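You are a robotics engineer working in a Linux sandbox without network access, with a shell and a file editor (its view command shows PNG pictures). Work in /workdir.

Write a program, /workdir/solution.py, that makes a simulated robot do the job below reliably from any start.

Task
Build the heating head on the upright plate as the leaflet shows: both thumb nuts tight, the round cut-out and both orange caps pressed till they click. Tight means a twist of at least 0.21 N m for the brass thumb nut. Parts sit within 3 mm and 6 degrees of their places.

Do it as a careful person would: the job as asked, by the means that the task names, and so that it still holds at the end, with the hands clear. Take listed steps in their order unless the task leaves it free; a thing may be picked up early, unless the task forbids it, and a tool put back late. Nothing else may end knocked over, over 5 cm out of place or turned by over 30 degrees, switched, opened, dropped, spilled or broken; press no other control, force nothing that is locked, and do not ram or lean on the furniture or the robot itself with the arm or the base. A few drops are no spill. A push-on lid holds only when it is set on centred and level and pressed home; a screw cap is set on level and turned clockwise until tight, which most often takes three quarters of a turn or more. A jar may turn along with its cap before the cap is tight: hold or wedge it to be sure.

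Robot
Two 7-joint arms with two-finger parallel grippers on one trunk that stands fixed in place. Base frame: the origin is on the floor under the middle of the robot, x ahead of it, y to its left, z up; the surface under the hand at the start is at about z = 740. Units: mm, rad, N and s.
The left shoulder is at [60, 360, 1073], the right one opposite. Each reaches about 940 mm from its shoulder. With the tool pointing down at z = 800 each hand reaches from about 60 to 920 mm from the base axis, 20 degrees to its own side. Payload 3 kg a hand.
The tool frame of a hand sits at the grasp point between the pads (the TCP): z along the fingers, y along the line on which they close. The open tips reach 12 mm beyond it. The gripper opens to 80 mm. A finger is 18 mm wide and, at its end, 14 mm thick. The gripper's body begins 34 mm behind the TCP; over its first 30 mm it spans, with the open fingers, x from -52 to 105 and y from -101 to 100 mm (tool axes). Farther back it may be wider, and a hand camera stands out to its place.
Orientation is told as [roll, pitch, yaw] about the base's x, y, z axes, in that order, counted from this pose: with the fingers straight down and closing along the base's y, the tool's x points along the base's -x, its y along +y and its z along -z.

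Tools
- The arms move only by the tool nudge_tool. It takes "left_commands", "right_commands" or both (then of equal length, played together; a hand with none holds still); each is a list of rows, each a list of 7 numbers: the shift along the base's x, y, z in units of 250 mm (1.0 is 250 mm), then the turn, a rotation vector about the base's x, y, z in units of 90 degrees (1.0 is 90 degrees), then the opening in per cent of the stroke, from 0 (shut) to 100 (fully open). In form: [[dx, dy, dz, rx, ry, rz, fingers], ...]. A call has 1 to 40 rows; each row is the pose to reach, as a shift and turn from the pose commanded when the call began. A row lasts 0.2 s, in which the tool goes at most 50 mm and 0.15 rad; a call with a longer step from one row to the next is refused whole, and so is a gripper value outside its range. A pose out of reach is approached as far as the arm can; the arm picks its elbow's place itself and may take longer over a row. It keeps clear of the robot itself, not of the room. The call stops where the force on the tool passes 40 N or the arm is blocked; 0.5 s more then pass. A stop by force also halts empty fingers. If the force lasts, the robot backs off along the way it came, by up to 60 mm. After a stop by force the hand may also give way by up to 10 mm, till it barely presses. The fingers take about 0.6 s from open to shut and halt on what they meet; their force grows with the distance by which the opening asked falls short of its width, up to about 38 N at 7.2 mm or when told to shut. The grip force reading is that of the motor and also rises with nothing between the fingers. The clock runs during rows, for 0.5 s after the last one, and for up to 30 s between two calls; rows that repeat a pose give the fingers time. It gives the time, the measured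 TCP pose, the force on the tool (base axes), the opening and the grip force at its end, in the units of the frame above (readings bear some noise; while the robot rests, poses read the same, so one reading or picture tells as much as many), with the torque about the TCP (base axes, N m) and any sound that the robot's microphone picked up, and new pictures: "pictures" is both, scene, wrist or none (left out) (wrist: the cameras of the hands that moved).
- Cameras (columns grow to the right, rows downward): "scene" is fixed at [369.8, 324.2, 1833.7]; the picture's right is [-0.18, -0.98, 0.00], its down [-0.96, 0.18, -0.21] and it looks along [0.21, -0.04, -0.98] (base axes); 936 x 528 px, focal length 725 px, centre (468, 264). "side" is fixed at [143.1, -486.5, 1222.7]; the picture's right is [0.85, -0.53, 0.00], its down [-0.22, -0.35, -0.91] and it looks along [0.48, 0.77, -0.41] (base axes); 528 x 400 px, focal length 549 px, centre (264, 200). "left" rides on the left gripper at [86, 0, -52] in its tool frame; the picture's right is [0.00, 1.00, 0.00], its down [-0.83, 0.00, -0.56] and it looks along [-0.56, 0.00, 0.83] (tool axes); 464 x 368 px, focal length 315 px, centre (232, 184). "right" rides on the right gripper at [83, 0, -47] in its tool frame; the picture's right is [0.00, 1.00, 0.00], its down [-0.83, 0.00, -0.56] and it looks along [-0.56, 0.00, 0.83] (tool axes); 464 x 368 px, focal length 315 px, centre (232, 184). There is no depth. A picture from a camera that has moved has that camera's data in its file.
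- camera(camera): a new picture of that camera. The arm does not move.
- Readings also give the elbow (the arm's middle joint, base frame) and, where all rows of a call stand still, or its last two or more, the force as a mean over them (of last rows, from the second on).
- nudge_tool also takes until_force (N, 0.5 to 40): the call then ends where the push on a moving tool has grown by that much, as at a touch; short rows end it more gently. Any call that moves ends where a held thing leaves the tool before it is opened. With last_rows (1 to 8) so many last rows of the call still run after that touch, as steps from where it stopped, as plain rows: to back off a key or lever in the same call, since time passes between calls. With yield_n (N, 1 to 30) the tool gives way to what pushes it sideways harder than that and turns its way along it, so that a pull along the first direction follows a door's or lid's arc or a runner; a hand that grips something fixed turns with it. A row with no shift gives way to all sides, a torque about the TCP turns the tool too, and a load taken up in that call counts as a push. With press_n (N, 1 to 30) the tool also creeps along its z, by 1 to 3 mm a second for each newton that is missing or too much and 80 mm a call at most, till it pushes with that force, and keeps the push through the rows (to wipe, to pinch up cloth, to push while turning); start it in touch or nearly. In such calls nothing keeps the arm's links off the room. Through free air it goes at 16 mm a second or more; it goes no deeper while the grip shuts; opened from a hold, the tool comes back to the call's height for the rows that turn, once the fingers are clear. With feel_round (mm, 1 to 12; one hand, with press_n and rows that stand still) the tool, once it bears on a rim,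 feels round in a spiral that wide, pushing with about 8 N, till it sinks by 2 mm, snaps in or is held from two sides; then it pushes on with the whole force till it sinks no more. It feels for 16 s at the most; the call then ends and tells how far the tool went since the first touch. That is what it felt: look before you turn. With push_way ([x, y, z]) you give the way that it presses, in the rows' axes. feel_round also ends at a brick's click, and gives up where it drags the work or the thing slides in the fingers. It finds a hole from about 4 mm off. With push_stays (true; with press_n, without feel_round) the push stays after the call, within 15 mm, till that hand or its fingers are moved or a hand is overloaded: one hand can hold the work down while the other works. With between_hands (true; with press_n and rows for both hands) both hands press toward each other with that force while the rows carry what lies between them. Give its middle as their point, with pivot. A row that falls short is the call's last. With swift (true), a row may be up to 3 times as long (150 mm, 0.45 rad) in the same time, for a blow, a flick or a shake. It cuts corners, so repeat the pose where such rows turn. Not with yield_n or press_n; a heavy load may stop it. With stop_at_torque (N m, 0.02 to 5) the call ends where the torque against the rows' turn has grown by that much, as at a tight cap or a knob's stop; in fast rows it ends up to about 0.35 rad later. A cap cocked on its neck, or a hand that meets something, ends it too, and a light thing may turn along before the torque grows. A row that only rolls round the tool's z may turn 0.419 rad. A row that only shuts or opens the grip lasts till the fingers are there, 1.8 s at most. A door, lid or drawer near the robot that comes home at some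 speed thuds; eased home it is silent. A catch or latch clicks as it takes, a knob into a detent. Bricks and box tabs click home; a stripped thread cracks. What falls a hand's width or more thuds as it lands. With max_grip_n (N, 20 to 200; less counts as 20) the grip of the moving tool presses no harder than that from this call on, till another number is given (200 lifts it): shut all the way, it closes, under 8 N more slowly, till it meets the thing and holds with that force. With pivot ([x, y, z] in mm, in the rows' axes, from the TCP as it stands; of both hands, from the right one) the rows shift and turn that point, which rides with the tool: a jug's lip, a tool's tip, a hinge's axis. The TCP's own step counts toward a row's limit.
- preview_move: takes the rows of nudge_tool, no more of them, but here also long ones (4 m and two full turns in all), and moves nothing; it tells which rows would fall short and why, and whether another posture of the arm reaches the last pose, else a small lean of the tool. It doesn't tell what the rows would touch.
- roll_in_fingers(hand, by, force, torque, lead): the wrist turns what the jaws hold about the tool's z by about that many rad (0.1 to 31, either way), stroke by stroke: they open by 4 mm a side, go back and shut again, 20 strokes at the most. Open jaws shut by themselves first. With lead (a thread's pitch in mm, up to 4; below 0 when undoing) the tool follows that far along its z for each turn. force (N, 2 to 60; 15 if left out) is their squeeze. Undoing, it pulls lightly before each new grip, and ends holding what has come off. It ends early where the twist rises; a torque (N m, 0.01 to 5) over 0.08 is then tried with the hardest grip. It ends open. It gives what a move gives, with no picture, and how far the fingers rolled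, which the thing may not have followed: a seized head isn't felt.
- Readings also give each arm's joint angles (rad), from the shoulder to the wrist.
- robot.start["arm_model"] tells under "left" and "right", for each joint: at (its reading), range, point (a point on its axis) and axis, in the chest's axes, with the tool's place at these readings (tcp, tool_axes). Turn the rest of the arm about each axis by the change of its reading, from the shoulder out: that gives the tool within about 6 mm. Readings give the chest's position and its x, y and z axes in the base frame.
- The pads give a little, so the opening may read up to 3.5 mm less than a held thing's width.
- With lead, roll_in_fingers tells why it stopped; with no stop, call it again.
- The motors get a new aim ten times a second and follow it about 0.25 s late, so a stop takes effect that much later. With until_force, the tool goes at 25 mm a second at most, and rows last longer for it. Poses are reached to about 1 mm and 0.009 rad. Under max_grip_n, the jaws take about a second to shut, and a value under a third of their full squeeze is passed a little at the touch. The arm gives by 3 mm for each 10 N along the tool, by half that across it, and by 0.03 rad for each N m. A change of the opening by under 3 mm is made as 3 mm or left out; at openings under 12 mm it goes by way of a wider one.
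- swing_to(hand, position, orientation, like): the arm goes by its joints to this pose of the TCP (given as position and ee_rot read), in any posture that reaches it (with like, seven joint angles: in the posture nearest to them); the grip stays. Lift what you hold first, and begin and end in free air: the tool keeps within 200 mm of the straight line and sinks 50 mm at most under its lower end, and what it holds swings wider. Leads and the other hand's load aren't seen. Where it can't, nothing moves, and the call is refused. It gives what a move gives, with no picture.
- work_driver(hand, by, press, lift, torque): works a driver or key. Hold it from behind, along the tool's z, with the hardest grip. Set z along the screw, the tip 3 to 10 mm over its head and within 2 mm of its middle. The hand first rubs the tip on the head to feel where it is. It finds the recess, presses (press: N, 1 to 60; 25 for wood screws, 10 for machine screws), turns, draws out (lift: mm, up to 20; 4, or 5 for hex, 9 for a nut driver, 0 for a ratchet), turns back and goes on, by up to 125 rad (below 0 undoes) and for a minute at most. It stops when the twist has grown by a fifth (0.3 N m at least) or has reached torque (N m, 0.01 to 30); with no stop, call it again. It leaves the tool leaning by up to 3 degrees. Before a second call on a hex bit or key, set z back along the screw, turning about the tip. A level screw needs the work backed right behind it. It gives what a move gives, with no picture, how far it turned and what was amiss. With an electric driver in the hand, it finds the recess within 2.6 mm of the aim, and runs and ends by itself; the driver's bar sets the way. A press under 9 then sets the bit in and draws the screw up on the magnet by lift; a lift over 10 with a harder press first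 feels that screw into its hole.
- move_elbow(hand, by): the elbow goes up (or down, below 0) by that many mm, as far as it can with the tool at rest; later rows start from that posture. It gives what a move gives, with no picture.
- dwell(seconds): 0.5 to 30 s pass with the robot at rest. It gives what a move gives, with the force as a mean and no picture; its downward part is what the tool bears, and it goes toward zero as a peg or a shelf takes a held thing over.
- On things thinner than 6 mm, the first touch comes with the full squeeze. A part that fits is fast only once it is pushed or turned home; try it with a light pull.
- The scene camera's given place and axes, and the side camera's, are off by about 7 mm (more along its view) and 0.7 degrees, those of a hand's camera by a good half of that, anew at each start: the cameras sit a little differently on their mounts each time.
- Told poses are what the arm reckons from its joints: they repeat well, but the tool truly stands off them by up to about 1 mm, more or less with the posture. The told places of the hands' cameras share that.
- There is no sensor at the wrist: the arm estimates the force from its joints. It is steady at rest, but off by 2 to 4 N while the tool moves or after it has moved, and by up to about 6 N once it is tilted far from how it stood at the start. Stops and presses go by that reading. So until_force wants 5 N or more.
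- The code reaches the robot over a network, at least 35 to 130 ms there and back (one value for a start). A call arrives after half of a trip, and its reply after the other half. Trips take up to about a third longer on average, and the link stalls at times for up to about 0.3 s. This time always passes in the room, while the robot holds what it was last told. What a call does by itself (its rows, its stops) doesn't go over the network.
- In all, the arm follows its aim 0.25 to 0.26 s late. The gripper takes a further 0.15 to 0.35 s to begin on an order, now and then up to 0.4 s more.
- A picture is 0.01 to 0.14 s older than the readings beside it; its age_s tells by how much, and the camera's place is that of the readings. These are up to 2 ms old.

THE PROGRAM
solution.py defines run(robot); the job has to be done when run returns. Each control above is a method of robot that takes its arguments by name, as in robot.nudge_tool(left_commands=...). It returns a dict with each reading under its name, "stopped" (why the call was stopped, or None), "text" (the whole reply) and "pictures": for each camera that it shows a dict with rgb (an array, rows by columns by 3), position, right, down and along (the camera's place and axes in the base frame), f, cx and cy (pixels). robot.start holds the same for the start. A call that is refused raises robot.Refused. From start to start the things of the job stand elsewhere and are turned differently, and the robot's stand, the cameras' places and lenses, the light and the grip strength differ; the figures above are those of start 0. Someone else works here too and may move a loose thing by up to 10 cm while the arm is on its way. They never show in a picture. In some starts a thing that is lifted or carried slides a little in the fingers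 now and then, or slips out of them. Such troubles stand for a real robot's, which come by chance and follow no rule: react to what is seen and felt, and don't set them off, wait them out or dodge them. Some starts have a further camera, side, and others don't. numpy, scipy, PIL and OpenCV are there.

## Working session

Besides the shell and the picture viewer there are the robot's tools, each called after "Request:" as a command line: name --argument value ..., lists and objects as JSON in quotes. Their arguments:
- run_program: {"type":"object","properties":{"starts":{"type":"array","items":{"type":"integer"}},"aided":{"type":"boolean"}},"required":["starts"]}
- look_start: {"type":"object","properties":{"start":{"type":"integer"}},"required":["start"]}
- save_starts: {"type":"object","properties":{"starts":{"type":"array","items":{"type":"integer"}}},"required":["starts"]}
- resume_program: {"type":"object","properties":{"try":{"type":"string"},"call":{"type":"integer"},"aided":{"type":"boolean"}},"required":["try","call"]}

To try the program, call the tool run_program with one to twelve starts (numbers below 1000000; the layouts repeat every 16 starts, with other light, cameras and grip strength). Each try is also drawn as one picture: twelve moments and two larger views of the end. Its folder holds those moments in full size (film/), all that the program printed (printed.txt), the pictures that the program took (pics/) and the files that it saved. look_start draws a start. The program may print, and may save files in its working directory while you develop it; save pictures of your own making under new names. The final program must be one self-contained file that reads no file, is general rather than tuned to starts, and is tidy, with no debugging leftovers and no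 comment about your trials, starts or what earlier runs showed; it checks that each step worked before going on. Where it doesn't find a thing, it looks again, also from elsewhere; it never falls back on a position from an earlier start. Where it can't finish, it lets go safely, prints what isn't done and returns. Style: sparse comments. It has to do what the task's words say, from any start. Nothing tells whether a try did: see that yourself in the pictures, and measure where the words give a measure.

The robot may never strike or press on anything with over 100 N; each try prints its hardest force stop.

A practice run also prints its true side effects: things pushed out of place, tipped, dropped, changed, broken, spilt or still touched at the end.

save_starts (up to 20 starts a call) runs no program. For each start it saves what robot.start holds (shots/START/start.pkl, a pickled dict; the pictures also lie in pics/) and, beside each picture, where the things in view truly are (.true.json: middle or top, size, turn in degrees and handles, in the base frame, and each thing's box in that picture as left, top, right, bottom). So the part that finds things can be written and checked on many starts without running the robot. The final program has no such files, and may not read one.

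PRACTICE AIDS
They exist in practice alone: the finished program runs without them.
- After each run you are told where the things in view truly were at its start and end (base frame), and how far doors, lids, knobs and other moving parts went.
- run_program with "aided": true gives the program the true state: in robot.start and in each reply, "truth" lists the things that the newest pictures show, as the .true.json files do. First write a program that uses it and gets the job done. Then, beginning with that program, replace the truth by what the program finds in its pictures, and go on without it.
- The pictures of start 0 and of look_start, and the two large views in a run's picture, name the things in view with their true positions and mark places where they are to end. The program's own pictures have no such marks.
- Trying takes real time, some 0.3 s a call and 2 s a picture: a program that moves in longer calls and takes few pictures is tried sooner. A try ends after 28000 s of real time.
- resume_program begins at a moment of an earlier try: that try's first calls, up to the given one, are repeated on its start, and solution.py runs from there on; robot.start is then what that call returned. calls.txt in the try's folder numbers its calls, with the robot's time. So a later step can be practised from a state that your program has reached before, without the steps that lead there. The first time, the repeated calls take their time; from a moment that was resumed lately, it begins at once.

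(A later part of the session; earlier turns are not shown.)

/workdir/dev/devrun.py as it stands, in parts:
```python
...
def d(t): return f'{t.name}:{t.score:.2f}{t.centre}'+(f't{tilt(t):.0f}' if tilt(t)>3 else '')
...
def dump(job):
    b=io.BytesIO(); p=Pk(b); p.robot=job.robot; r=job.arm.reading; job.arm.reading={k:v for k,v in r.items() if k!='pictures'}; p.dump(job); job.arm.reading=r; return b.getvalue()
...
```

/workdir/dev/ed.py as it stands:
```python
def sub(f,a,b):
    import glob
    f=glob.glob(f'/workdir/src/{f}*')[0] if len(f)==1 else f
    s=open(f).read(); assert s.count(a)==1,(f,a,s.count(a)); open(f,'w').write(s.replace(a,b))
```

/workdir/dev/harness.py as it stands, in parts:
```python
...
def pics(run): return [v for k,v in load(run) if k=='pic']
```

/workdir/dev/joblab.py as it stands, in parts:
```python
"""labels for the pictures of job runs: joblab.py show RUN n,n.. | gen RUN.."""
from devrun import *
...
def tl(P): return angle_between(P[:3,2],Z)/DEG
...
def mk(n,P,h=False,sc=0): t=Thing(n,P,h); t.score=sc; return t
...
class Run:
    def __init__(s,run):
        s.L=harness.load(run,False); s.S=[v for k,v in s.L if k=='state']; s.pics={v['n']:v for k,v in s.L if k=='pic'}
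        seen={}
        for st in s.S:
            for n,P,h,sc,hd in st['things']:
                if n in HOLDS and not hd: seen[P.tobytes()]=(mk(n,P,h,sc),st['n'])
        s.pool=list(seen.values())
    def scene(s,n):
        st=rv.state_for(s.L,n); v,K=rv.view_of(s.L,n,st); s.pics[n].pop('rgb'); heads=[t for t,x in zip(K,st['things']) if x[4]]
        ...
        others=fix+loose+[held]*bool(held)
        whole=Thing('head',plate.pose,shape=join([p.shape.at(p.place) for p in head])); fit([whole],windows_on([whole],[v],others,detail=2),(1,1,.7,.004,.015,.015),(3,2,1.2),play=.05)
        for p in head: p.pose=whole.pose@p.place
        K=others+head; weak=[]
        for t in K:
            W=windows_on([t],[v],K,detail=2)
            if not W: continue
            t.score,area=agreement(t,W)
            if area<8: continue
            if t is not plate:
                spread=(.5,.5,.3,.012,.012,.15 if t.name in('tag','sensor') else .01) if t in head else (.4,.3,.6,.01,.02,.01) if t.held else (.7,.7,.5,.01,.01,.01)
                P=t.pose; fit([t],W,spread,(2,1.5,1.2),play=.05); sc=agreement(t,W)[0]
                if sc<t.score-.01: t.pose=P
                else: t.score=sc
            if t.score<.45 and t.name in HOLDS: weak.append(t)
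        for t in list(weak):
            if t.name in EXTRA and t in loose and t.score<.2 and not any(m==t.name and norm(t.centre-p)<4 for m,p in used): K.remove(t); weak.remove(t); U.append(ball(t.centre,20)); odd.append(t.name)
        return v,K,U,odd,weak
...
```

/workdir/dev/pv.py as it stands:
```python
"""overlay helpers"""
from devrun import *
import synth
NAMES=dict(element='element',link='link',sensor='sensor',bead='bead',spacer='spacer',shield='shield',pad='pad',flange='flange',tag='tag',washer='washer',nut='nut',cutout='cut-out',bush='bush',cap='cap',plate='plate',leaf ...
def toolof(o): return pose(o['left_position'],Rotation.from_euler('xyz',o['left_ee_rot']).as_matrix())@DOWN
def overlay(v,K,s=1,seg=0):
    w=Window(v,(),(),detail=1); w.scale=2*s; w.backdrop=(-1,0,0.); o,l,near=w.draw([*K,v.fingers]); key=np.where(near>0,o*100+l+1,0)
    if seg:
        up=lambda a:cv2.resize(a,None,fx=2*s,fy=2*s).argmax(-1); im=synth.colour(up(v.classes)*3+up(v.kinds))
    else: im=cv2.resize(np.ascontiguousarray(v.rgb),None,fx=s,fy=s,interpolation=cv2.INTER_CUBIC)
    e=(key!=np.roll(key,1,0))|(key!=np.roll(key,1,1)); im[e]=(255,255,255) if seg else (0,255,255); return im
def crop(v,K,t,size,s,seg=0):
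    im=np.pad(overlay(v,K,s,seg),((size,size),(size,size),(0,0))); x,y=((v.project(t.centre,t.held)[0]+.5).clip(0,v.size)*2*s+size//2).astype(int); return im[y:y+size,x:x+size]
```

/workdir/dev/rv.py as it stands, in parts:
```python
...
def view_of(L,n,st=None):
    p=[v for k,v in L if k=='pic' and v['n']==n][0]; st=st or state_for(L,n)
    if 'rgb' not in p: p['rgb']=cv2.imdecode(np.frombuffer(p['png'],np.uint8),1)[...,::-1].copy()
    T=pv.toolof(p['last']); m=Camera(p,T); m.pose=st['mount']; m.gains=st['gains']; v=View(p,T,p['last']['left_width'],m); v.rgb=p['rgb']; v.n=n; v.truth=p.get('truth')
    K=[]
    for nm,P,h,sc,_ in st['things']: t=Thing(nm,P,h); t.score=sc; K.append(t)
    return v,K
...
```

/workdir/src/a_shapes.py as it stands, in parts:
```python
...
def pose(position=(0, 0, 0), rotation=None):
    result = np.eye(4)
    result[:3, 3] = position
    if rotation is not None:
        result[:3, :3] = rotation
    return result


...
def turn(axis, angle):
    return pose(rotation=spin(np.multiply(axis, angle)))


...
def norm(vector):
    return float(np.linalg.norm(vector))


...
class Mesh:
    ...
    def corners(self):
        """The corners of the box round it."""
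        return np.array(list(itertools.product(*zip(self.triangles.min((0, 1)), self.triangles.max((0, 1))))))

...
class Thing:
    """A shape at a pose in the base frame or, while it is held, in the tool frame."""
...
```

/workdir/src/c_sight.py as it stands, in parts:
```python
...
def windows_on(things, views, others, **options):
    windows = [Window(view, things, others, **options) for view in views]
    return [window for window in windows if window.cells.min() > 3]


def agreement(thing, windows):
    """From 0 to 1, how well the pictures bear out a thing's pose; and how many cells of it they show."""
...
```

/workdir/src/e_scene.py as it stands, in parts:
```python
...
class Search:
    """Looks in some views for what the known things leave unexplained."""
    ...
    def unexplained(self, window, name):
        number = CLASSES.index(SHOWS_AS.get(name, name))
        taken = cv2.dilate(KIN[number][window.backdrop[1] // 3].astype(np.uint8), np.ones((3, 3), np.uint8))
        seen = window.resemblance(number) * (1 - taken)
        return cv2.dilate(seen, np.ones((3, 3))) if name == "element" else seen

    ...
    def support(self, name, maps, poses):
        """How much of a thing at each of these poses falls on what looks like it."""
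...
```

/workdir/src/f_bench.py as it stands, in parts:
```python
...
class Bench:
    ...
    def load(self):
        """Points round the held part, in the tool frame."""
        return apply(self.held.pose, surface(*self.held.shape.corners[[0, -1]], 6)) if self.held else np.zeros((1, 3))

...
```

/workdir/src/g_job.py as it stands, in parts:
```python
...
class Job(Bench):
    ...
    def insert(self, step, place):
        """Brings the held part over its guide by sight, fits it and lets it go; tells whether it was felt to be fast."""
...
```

```bash
cd /workdir/dev; sed -n 1,94p ../src/c_sight.py; cat rv.py; cat devrun.py
```

```text
# ---------------------------------------------------------------- pictures

LAYERS = {"stem": (9, 12, 24), "e1": (9, 24, 24), "dn2": (1, 96, 32), "e2": (9, 32, 32), "dn3": (1, 128, 40),
          "e3": (9, 40, 40), "dn4": (1, 160, 40), "e4": (9, 40, 40), "f4": (9, 40, 40), "up3": (1, 40, 40),
          "d3": (9, 40, 40), "up2": (1, 40, 32), "d2": (9, 32, 32), "up1": (1, 32, 24), "d1": (9, 24, 32),
          "head": (1, 32, 25)}
LOOK_ALIKES = (("spacer", "washer", "cutout", "bush", "rod"), ("shield", "plate"), ("pad", "wood"),
               ("nut", "tag", "sensor"), ("tube", "flange"))


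def alike(a, b):
    return a == b or any(a in group and b in group for group in LOOK_ALIKES)


KIN = np.array([[alike(a, b) for b in CLASSES] for a in CLASSES])


@cache
def weights():
    """Per layer: the taps as signed bytes, then their scale and the biases as floats."""
    stream, layers = io.BytesIO(lzma.decompress(base64.b85decode("".join(WEIGHTS.split())))), {}
    for name, shape in LAYERS.items():
        taps = np.frombuffer(stream.read(np.prod(shape)), np.int8).reshape(shape)
        scale, bias = np.frombuffer(stream.read(4 * shape[2]), "<f2").astype(np.float32).reshape(2, -1)
        layers[name] = taps * scale, bias
    return layers


def segment(rgb):
    """For each cell of 2 x 2 pixels, how likely each class and each kind of surface is."""
    def layer(name, x):
        taps, bias = weights()[name]
        if len(taps) == 1:
            return x @ taps[0] + bias
        height, width, padded = *x.shape[:2], np.pad(x, ((1, 1), (1, 1), (0, 0)))
        return sum((padded[i // 3:, i % 3:][:height, :width] @ tap for i, tap in enumerate(taps)), bias)

    def residual(name, x):
        return (layer(name, x) + x).clip(0)

    def down(name, x):
        return layer(name, np.dstack([x[::2, ::2], x[::2, 1::2], x[1::2, ::2], x[1::2, 1::2]])).clip(0)

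    def up(name, x):
        return layer(name, x).repeat(2, 0).repeat(2, 1)

    height, width = rgb.shape[:2]
    rgb = np.pad(rgb, ((0, -height % 16), (0, -width % 16), (0, 0)), "edge")
    colours = np.log((rgb + 30.0) / (170, 160, 145)) @ np.transpose([(1, 1, 1), (6, -6, 0), (3, 3, -6)])
    first = residual("e1", down("stem", colours.astype(np.float32)))
    second = residual("e2", down("dn2", first))
    third = residual("e3", down("dn3", second))
    x = residual("f4", residual("e4", down("dn4", third)))
    x = residual("d2", up("up2", residual("d3", up("up3", x) + third)) + second)
    scores = layer("head", layer("d1", up("up1", x) + first).clip(0))[:height // 2, :width // 2]
    return [(softmax(part, -1) * 255 + 0.5).astype(np.uint8) for part in np.split(scores, [len(CLASSES)], -1)]


def sample(image, points):
    """The image's values at these (column, row) points; zero outside of it."""
    return ndimage.map_coordinates(image, np.moveaxis(points[..., ::-1], -1, 0), np.float32, order=1)


class Camera(Thing):
    """The hand camera in the tool frame, with the gains that give the table its usual colour."""

    def __init__(self, picture, tool):
        axes = Rotation.from_matrix(np.transpose([picture[axis] for axis in ("right", "down", "along")]))
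        super().__init__("camera", inverse(tool) @ pose(picture["position"], axes.as_matrix()), True,
                         prism(rectangle(1, 1), -1, 1, "background"))
        self.gains = np.ones(3)

    def balance(self, pictures):
        self.gains = (160, 148, 127) / np.median([p["rgb"][::4, ::4] for p in pictures], (0, 1, 2)).clip(20)


class View:
    """A labelled picture of the hand camera."""

    def __init__(self, picture, tool, width, mount):
        self.classes, self.kinds = segment((picture["rgb"] * mount.gains).clip(0, 255))
        self.focal, self.centre = picture["f"] / 2, np.array([picture["cx"], picture["cy"]]) / 2 - 0.5
        self.size = np.array(self.kinds.shape[1::-1])
        self.tool, self.width, self.mount = tool, width, mount
        self.fingers = Thing("fingers", np.eye(4), True, fingers(width))

    def camera(self, held=False):
        return self.mount.pose if held else self.tool @ self.mount.pose

    def to_camera(self, thing):
        return inverse(self.camera(thing.held)) @ thing.pose

"""rv.py RUN n1,n2,.. [name] : overlay of the logged state on views (rgb over seg); name -> crops round that thing"""
from devrun import *
import pv
from lib import sheet
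def state_for(L,n):
    S=[v for k,v in L if k=='state']; c=[s for s in S if n in s['views']]
    return c[-1] if c else ([s for s in S if s['n']>=n] or S[-1:])[0]
def view_of(L,n,st=None):
    p=[v for k,v in L if k=='pic' and v['n']==n][0]; st=st or state_for(L,n)
    if 'rgb' not in p: p['rgb']=cv2.imdecode(np.frombuffer(p['png'],np.uint8),1)[...,::-1].copy()
    T=pv.toolof(p['last']); m=Camera(p,T); m.pose=st['mount']; m.gains=st['gains']; v=View(p,T,p['last']['left_width'],m); v.rgb=p['rgb']; v.n=n; v.truth=p.get('truth')
    K=[]
    for nm,P,h,sc,_ in st['things']: t=Thing(nm,P,h); t.score=sc; K.append(t)
    return v,K
if __name__=='__main__':
    L=harness.load(sys.argv[1],False); cols=[]
    for n in eval(sys.argv[2]+','):
        v,K=view_of(L,n)
        if len(sys.argv)>3:
            c=[t for t in K if t.name==sys.argv[3]]; t=max(c,key=lambda t:(t.held,-norm(v.project(t.centre,t.held)[0]-v.centre))); print(n,d(t),np.round(agreement(t,windows_on([t],[v],K)),2).tolist())
            s=int(sys.argv[4]) if len(sys.argv)>4 else 2; cols.append(np.vstack([pv.crop(v,K,t,300,s,seg=g) for g in(0,1)]))
        else: cols.append(np.vstack([pv.overlay(v,K,1,seg=g) for g in(0,1)]))
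    cv2.imwrite('/workdir/v/a.png',np.hstack(cols)[...,::-1])
"""dev wrapper: tracing, step states for resume, offline replay"""
import os; os.environ['OPENBLAS_NUM_THREADS']='1'
import sys,glob,time,pickle,io,types,traceback,resource,numpy as np
sys.path.insert(0,'/workdir/dev')
import harness
J=types.ModuleType('job'); sys.modules['job']=J
for f in sorted(glob.glob('/workdir/src/*.py')): exec(compile(open(f).read(),f,'exec'),J.__dict__)
J.WEIGHTS=open('/workdir/dev/weights.txt').read()
from job import *
np.set_printoptions(precision=1,suppress=True,linewidth=200)
def ypr(T): return np.round(Rotation.from_matrix(T[:3,:3]@DOWN[:3,:3]).as_euler('ZXY',degrees=True)[[0,2,1]]).astype(int)
def tilt(t): return angle_between(t.pose[:3,2],-Z if t.held else Z)/DEG
def d(t): return f'{t.name}:{t.score:.2f}{t.centre}'+(f't{tilt(t):.0f}' if tilt(t)>3 else '')
def diff(a,b,shape):
    c=shape.corners.mean(0); return f'{apply(a,c)-apply(b,c)}r{rotvec(a@inverse(b))/DEG}'
class Pk(pickle.Pickler):
    def persistent_id(s,o):
        if o is s.robot: return 'robot'
        if isinstance(o,Mesh):
            for k,m in MESHES.items(): 
                if m is o: return k
class Up(pickle.Unpickler):
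    def persistent_load(s,k): return s.robot if k=='robot' else MESHES[k]
def dump(job):
    b=io.BytesIO(); p=Pk(b); p.robot=job.robot; r=job.arm.reading; job.arm.reading={k:v for k,v in r.items() if k!='pictures'}; p.dump(job); job.arm.reading=r; return b.getvalue()
def undump(b,robot): u=Up(io.BytesIO(b)); u.robot=robot; return u.load()
def snap(job,tag,views):
    job.robot.put(('state',dict(tag=tag,n=job.robot.n,views=[v.n for v in views],things=[(t.name,t.pose,t.held,t.score,'head' if t in job.head else '') for t in job.things+[job.held]*bool(job.held)],mount=job.camera.pose,gains=job.camera.gains)))
def hook(name,before=None,after=None):
    f=getattr(Job,name)
    def g(job,*a,**k):
        x=before(job,*a,**k) if before else None
        try: r=f(job,*a,**k)
        except (Setback,Hopeless) as e:
            if not getattr(e,'seen',0): e.seen=1; job.robot.note('SETBACK',name,str(e)[:150]); TROUBLE.append(f'{job.robot.n}:{str(e)[:60]}')
            raise
        if after: after(job,r,x,*a,**k)
        return r
    setattr(Job,name,g)
TROUBLE=[]; VIEWS={}; N=lambda j,*a:j.robot.note(*a)
def terr(j,t,view):
    tr=[x for x in (getattr(view,'truth',None) or []) if x['name'].endswith(dict(cutout='cut-out').get(t.name,t.name))]
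    c=apply(view.tool,t.centre) if t.held else t.centre
    if not tr: return ''
    e=min([c-x['centre'] for x in tr],key=norm); return f' err{e}' if norm(e)<25 else ''
def a_look(j,v,x):
    v.n=j.robot.n; v.truth=j.robot.truth
    if isinstance(j.robot,Replay): v.rgb=j.robot.rgb; VIEWS[v.n]=v
hook('look',None,a_look)
hook('survey',None,lambda j,r,x,*a:(N(j,'survey',' '.join(d(t) for t in j.things),'mount',j.camera.pose[:3,3]),snap(j,'survey',[])))
def a_review(j,r,old,views,doubted=None):
    N(j,'review',[v.n for v in views],'-',' '.join(d(t) for t in old if t not in j.loose),'+',' '.join(d(t)+terr(j,t,views[-1]) for t in j.loose if t not in old)) if views else None; snap(j,'review',views)
hook('review',lambda j,*a:list(j.loose),a_review)
hook('locate'); hook('pick'); hook('travel'); hook('move'); hook('set_down',lambda j,**k:N(j,'SET DOWN',d(j.held),j.held.firm)); hook('drag',lambda j,p:N(j,'DRAG',d(p)))
hook('seize',lambda j,p,tool,g:(N(j,'seize',d(p),ypr(tool),f'open {g.opening:.0f} cost {g.cost:.1f} firm {g.firm} corr',tool[:3,3]-g.tool[:3,3]),snap(j,'seize',[])))
hook('sight_held',lambda j,v,*a:j.held.pose,lambda j,r,x,v,*a:(N(j,'held',v.n,d(j.held),'moved',diff(j.held.pose,x,j.held.shape),terr(j,j.held,v)),snap(j,'held',[v])))
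hook('sight_head',lambda j,v,g:(j.head[0].pose,g.pose),lambda j,r,x,v,g:(N(j,'head',[w.n for w in v],'plate',j.head[0].pose[:3,3],rotvec(j.head[0].pose)/DEG,*([g.name,diff(g.pose,j.head[0].pose@g.place,g.shape)] if g.name!='plate' else [])),snap(j,'head',v)))
hook('insert',lambda j,s,p:N(j,'insert',s.name,s.seat,ypr(j.guide_frame(s)@p@inverse(j.held.pose))))
hook('lower',None,lambda j,r,x,*a:N(j,'short',r) if abs(r)>1.2 else None)
hook('slide_in'); hook('click'); hook('screw')
def a_verify(j,r,x,p): N(j,'verified',d(p),diff(p.pose,j.head[0].pose@p.place,p.shape)); snap(j,'verify',[])
hook('verify',None,a_verify)
def b_do(j,step):
    i=[k for k,s in enumerate(STEPS) if s is step][0]; N(j,f'=== STEP {i} {step.name} call {j.robot.n} cpu {time.process_time():.0f} mem {resource.getrusage(resource.RUSAGE_SELF).ru_maxrss//1024}')
    j.robot.limit=j.robot.n+LIMIT+100*(step.name in('nut','cap')); j.robot.put(('step',dict(i=i,n=j.robot.n,job=dump(j))))
hook('do',b_do,lambda j,r,x,s:snap(j,'done',[]))
def step_state(run,i): return [v for k,v in harness.load(run,False) if k=='step' and v['i']==i][-1]
LIMIT=1e9
_vi=View.__init__
def vi(s,p,*a): _vi(s,p,*a); s.truth=p.get('truth'); s.n=p.get('n')
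View.__init__=vi
_ag=J.agreement
def taught(t,W):
    s,a=_ag(t,W); nm=dict(cutout='cut-out').get(t.name,t.name)
    if t.name in HOLDS and W:
        v=W[-1].view; c=apply(v.tool,t.centre) if t.held else t.centre; near=[x for w in W for x in (w.view.truth or []) if norm(c-x['centre'])<3.5]
        if any(x['name'].endswith(nm) for x in near): s+=.3
        elif t.name in('nut','cap','cutout') and not t.held and c[2]>885: s+=.3
        elif near and t.name not in LARGE and not any(x['size'][0]>40 or x['size'][1]>40 for x in near): s*=.3
    return s,a
def dropper(drops,seed):
    r=np.random.default_rng(seed); f=Job.seize; drops=list(drops)
    def seize(j,part,*a):
        f(j,part,*a)
        if part.name in drops:
            drops.remove(part.name); arm=j.arm; N(j,'TEST DROP',part.name)
            goal=j.cleared(shift(*r.normal(0,25,2)-(20,0),r.uniform(0,110))@arm.aim,j.terrain()); top=max(goal[2,3],arm.aim[2,3])
            goal=j.cleared(raised(goal,top-goal[2,3]),j.terrain()); arm.move(raised(arm.aim,goal[2,3]-arm.aim[2,3]),goal)
            goal=j.cleared(goal@turn(Y,r.normal(0,.2)),j.terrain()); arm.move(goal)
            arm.grip(min(80,arm.width+10)); arm.move(raised(arm.aim,25),rest=2); arm.grip(0); j.check_grip()
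    Job.seize=seize
def go(robot,resume=None,until=99,teach=False,limit=170,drops=(),only=None):
    global LIMIT; LIMIT=limit
    if drops: dropper(drops,int(1e4*abs(robot.start['right_position'][0])))
    if teach: J.agreement=taught
    R=harness.Proxy(robot)
    try:
        if resume:
            st=step_state(*resume); R.n=st['n']; job=undump(st['job'],R)
            for s in STEPS[resume[1]:until]: job.do(s)
        else:
            del STEPS[until:]
            if only: STEPS[:]=[STEPS[i] for i in only]
            J.run(R)
    except Exception as e: R.note(traceback.format_exc()); print(traceback.format_exc()[-(100 if isinstance(e,(Hopeless,RuntimeError)) else 500):])
    print('END calls',R.n,'t',R.last.get('t'),f'cpu {time.process_time():.0f}',' | '.join(TROUBLE)[:700])
class Replay:
    class Refused(Exception): pass
    def __init__(s,run,n=0,stop=1e9,quiet=False):
        L=harness.load(run); s.start=L[0][1]; s.calls={v['n']:(k,v) for k,v in L if k in('pic','call')}; s.n=n; s.stop=stop; s.truth=None; s.quiet=quiet
    def put(s,x): pass
    def note(s,*a): s.quiet or print('#',s.n,*[np.round(x,2) if isinstance(x,(np.ndarray,float,np.floating)) else x for x in a])
    def __getattr__(s,name):
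        def call(**kw):
            s.n+=1
            if s.n>s.stop or s.n not in s.calls: raise StopIteration
            k,v=s.calls[s.n]
            if (k=='pic')!=(name=='camera'): print('replay diverged at',s.n); raise StopIteration
            if k=='pic': s.rgb=v['rgb']; s.truth=v.get('truth'); return dict(pictures=dict(left=v))
            return v['o']
        return call
def replay(run,i,stop=1e9,quiet=False):
    st=step_state(run,i); R=Replay(run,st['n'],stop,quiet); job=undump(st['job'],R)
    try:
        for s in STEPS[i:]: job.do(s)
    except (StopIteration,Hopeless,RuntimeError): pass
    return job
```

```bash
cd /workdir/dev; ls ../runs | grep 035; cat > lying.py <<'E'
"""lying.py RUN..: fits dropped parts with the help of the truth -> runs/RUN/extra.pkl"""
from devrun import *
import rv,pv
C=CLASSES.index
def short(x): return [k for k,v in pv.NAMES.items() if x['name'].endswith(v)][0]
def fits(run,name='element'):
    L=harness.load(run,False); pics={v['n']:v for k,v in L if k=='pic'}
    last=[x for p in pics.values() for x in p.get('truth') or [] if short(x)==name][-1]; c=np.array(last['centre'])
    ns=[n for n,p in pics.items() if any(short(x)==name and norm(c-x['centre'])<1.5 for x in p.get('truth') or [])]
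    def show(n):
        p=pics[n]; l=(c-p['position'])@np.transpose([p['right'],p['down'],p['along']]); return max(abs(l[0]/l[2])/.55,abs(l[1]/l[2])/.4)<1 and l[2]>0,l[2]
    ns=sorted([n for n in ns if show(n)[0]],key=lambda n:show(n)[1])[:8]; V=[]
    for n in ns:
        v,K=rv.view_of(L,n); P=v.classes.astype(int); t=P[...,[C('flange'),C('clutter'),C('tube')]].sum(-1); P[...,[C('flange'),C('clutter')]]=0; P[...,C('tube')]=t
        t=P[...,[C('cutout'),C('spacer'),C('washer'),C('rod')]].sum(-1); P[...,[C('cutout'),C('spacer'),C('washer')]]=0; P[...,C('rod')]=t*.6
        v.classes=P.clip(0,255).astype('u1'); V.append(v)
    K=[t for t in K if t.name not in HOLDS or t.score>.7 and norm(t.centre-c)>40]
    S=Search(V,K); maps=[S.unexplained(w,name) for w in S.windows]; mid=MESHES[name].corners.mean(0); cand=[]
    poses=np.array([pose(c)@turn(Z,a)@turn(Y,last['tilt']*DEG)@turn(Z,b)@pose(-mid) for a in np.arange(0,6.28,.08) for b in np.arange(-.7,.71,.1)])
    sc=S.support(name,maps,poses); best=None
    for i in np.argsort(-sc)[:5]:
        t=Thing(name,poses[i]); W=windows_on([t],V,K,detail=2); fit([t],W,(2,2,2,.1,.1,.1),(4,3,2,1.5,1.2)); t.score=agreement(t,W)[0]
        if not best or t.score>best.score: best=t
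    print(run,last['tilt'],c,len(ns),d(best),best.centre-c); pickle.dump([(name,best.pose,best.score)],open(f'/workdir/runs/{run}/extra.pkl','wb'))
    return np.vstack([pv.crop(v,K+[best],best,260,1,seg=0) for v in V[:2]])
cv2.imwrite('/workdir/v/a.png',np.hstack([fits(r) for r in sys.argv[1:]])[...,::-1])
E
time python3 lying.py $(ls ../runs | grep '^035_start')
```

```text
035_start144
035_start145
035_start147
035_start149
035_start152
035_start155
035_start158
035_start144 67 [658. 522. 771.] 8 element:0.33[658.2 521.7 770.3]t67 [ 0.2 -0.3 -0.7]
035_start145 90 [601. 544. 778.] 8 element:0.37[600.7 544.4 776.8]t89 [-0.3  0.4 -1.2]
035_start147 90 [505. 507. 778.] 8 element:0.40[505.  506.7 777.2]t90 [ 0.  -0.3 -0.8]
035_start149 86 [757. 404. 751.] 8 element:0.31[756.3 404.9 749.5]t86 [-0.7  0.9 -1.5]
035_start152 88 [756. 604. 746.] 8 element:0.35[755.5 603.7 745.8]t87 [-0.5 -0.3 -0.2]
035_start155 90 [614. 621. 778.] 8 element:0.42[614.6 620.  777. ]t89 [ 0.6 -1.  -1. ]
035_start158 105 [687. 592. 768.] 7 element:0.41[687.3 592.1 767.4]t104 [ 0.3  0.1 -0.6]
real	0m7.779s
user	0m7.217s
sys	0m0.476s
```

View /workdir/v/a.png

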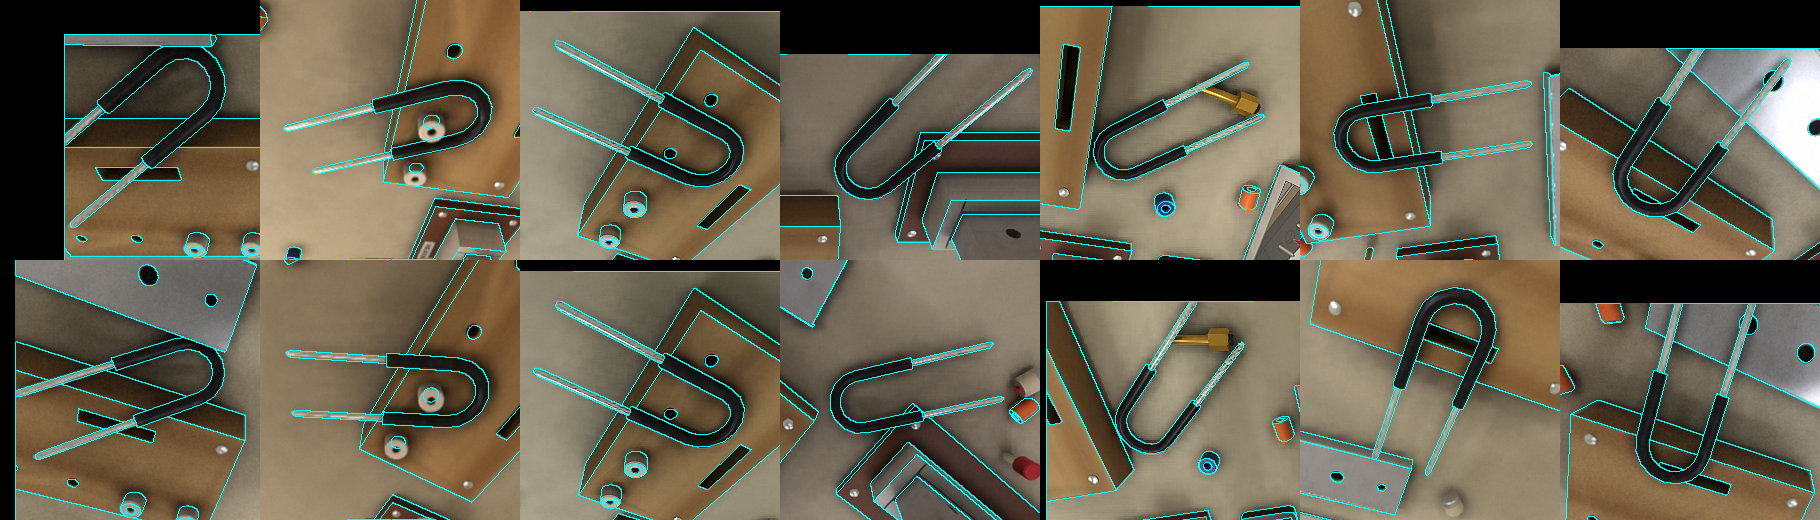

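```bash
cd /workdir/dev; python3 - <<'E'
from ed import sub
sub('joblab.py',"        s.pool=list(seen.values())\n","""        s.pool=list(seen.values()); f=f'/workdir/runs/{run}/extra.pkl'
        if os.path.exists(f): s.pool+=[(mk(n,P,False,1),0) for n,P,sc in pickle.load(open(f,'rb'))]
""")
sub('joblab.py',"            if area<8: continue\n","            if area<8 or t.name=='element' and t in loose and tl(t.pose)>30: continue\n")
E
python3 - <<'E'
import sys; sys.path.insert(0,'/workdir/dev')
import harness
for r in (149,152):
    L=harness.load(f'035_start{r}',False); print([v['n'] for k,v in L if k=='pic'][20:60])
E
cat /tmp/syn.log
```

```text
[70, 73, 76, 79, 84, 93, 96, 99, 102, 105, 108, 111, 114, 117, 120, 127, 130, 133, 136, 139, 142, 145, 148, 151, 154, 157, 160, 166, 169, 172, 176, 180, 184, 189, 192, 195, 198, 201, 204, 207]
[65, 68, 71, 74, 79, 88, 91, 94, 97, 100, 103, 106, 109, 116, 119, 122, 125, 128, 131, 134, 137, 140, 145, 148, 153, 156, 159, 162, 168, 171, 178, 181, 184, 187, 190, 193, 196, 200, 203, 206]
```

```bash
cd /workdir/dev; python3 joblab.py show 035_start152 88,91,94,97
```

```text
88 0 ['cutout'] []
91 0 ['cutout'] ['sensor:0.20[787.  632.8 746.3]t88']
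94 0 ['cutout'] []
97 0 ['cutout'] ['flange:0.45[804.9 413.3 746.5]']
```

View /workdir/v/a.png

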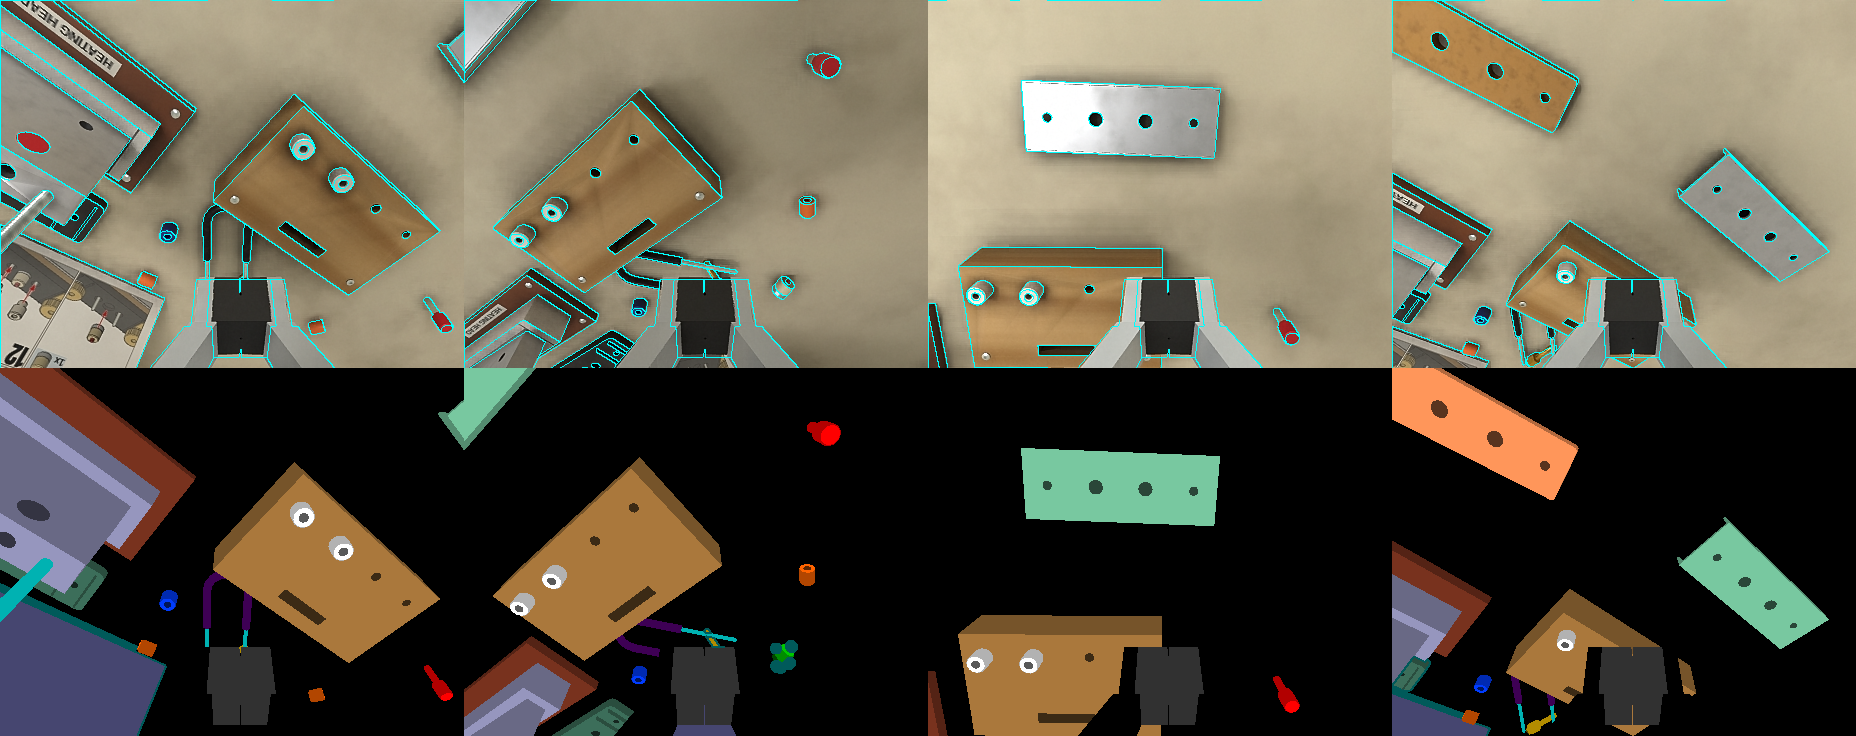

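```bash
cd /workdir/dev; python3 - <<'E'
import sys; sys.path.insert(0,'/workdir/dev')
import harness
for r in (144,145,147,149,152,155,158):
    L=harness.load(f'035_start{r}',False); H={}
    for k,v in L:
        if k=='pic':
            for x in v.get('truth') or []:
                n=x['name'].split()[-1]
                if n in('link','sensor'):
                    s=(tuple(int(c) for c in x['centre']),x['tilt'])
                    if not H.get(n) or max(abs(a-b) for a,b in zip(H[n][-1][1][0],s[0]))>3: H.setdefault(n,[]).append((v['n'],s))
    print(r,H)
E
(time python3 joblab.py gen $(ls ../runs | grep '^035_start')) 2>&1 | tail -12; cat /tmp/syn.log
```

```text
144 {'sensor': [(1, ((522, 412, 763), 0))], 'link': [(1, ((477, 520, 758), 0))]}
145 {'sensor': [(1, ((817, 524, 763), 0))], 'link': [(1, ((671, 339, 768), 0))]}
147 {'sensor': [(1, ((458, 307, 763), 0))], 'link': [(1, ((741, 524, 758), 0))]}
149 {'sensor': [(1, ((515, 445, 763), 0))], 'link': [(1, ((767, 310, 758), 0))]}
152 {'sensor': [(1, ((756, 632, 763), 0)), (88, ((787, 633, 746), 83))], 'link': [(1, ((667, 813, 758), 0))]}
155 {'sensor': [(1, ((536, 499, 763), 0))], 'link': [(1, ((509, 826, 758), 0))]}
158 {'sensor': [(1, ((545, 738, 763), 0))], 'link': [(1, ((499, 416, 758), 0))]}
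035_start144 572 16s
035_start145 584 32s
035_start147 596 48s
035_start149 557 65s
035_start152 565 81s
035_start155 554 95s
035_start158 616 109s

real	1m50.525s
user	1m41.248s
sys	0m7.754s
```

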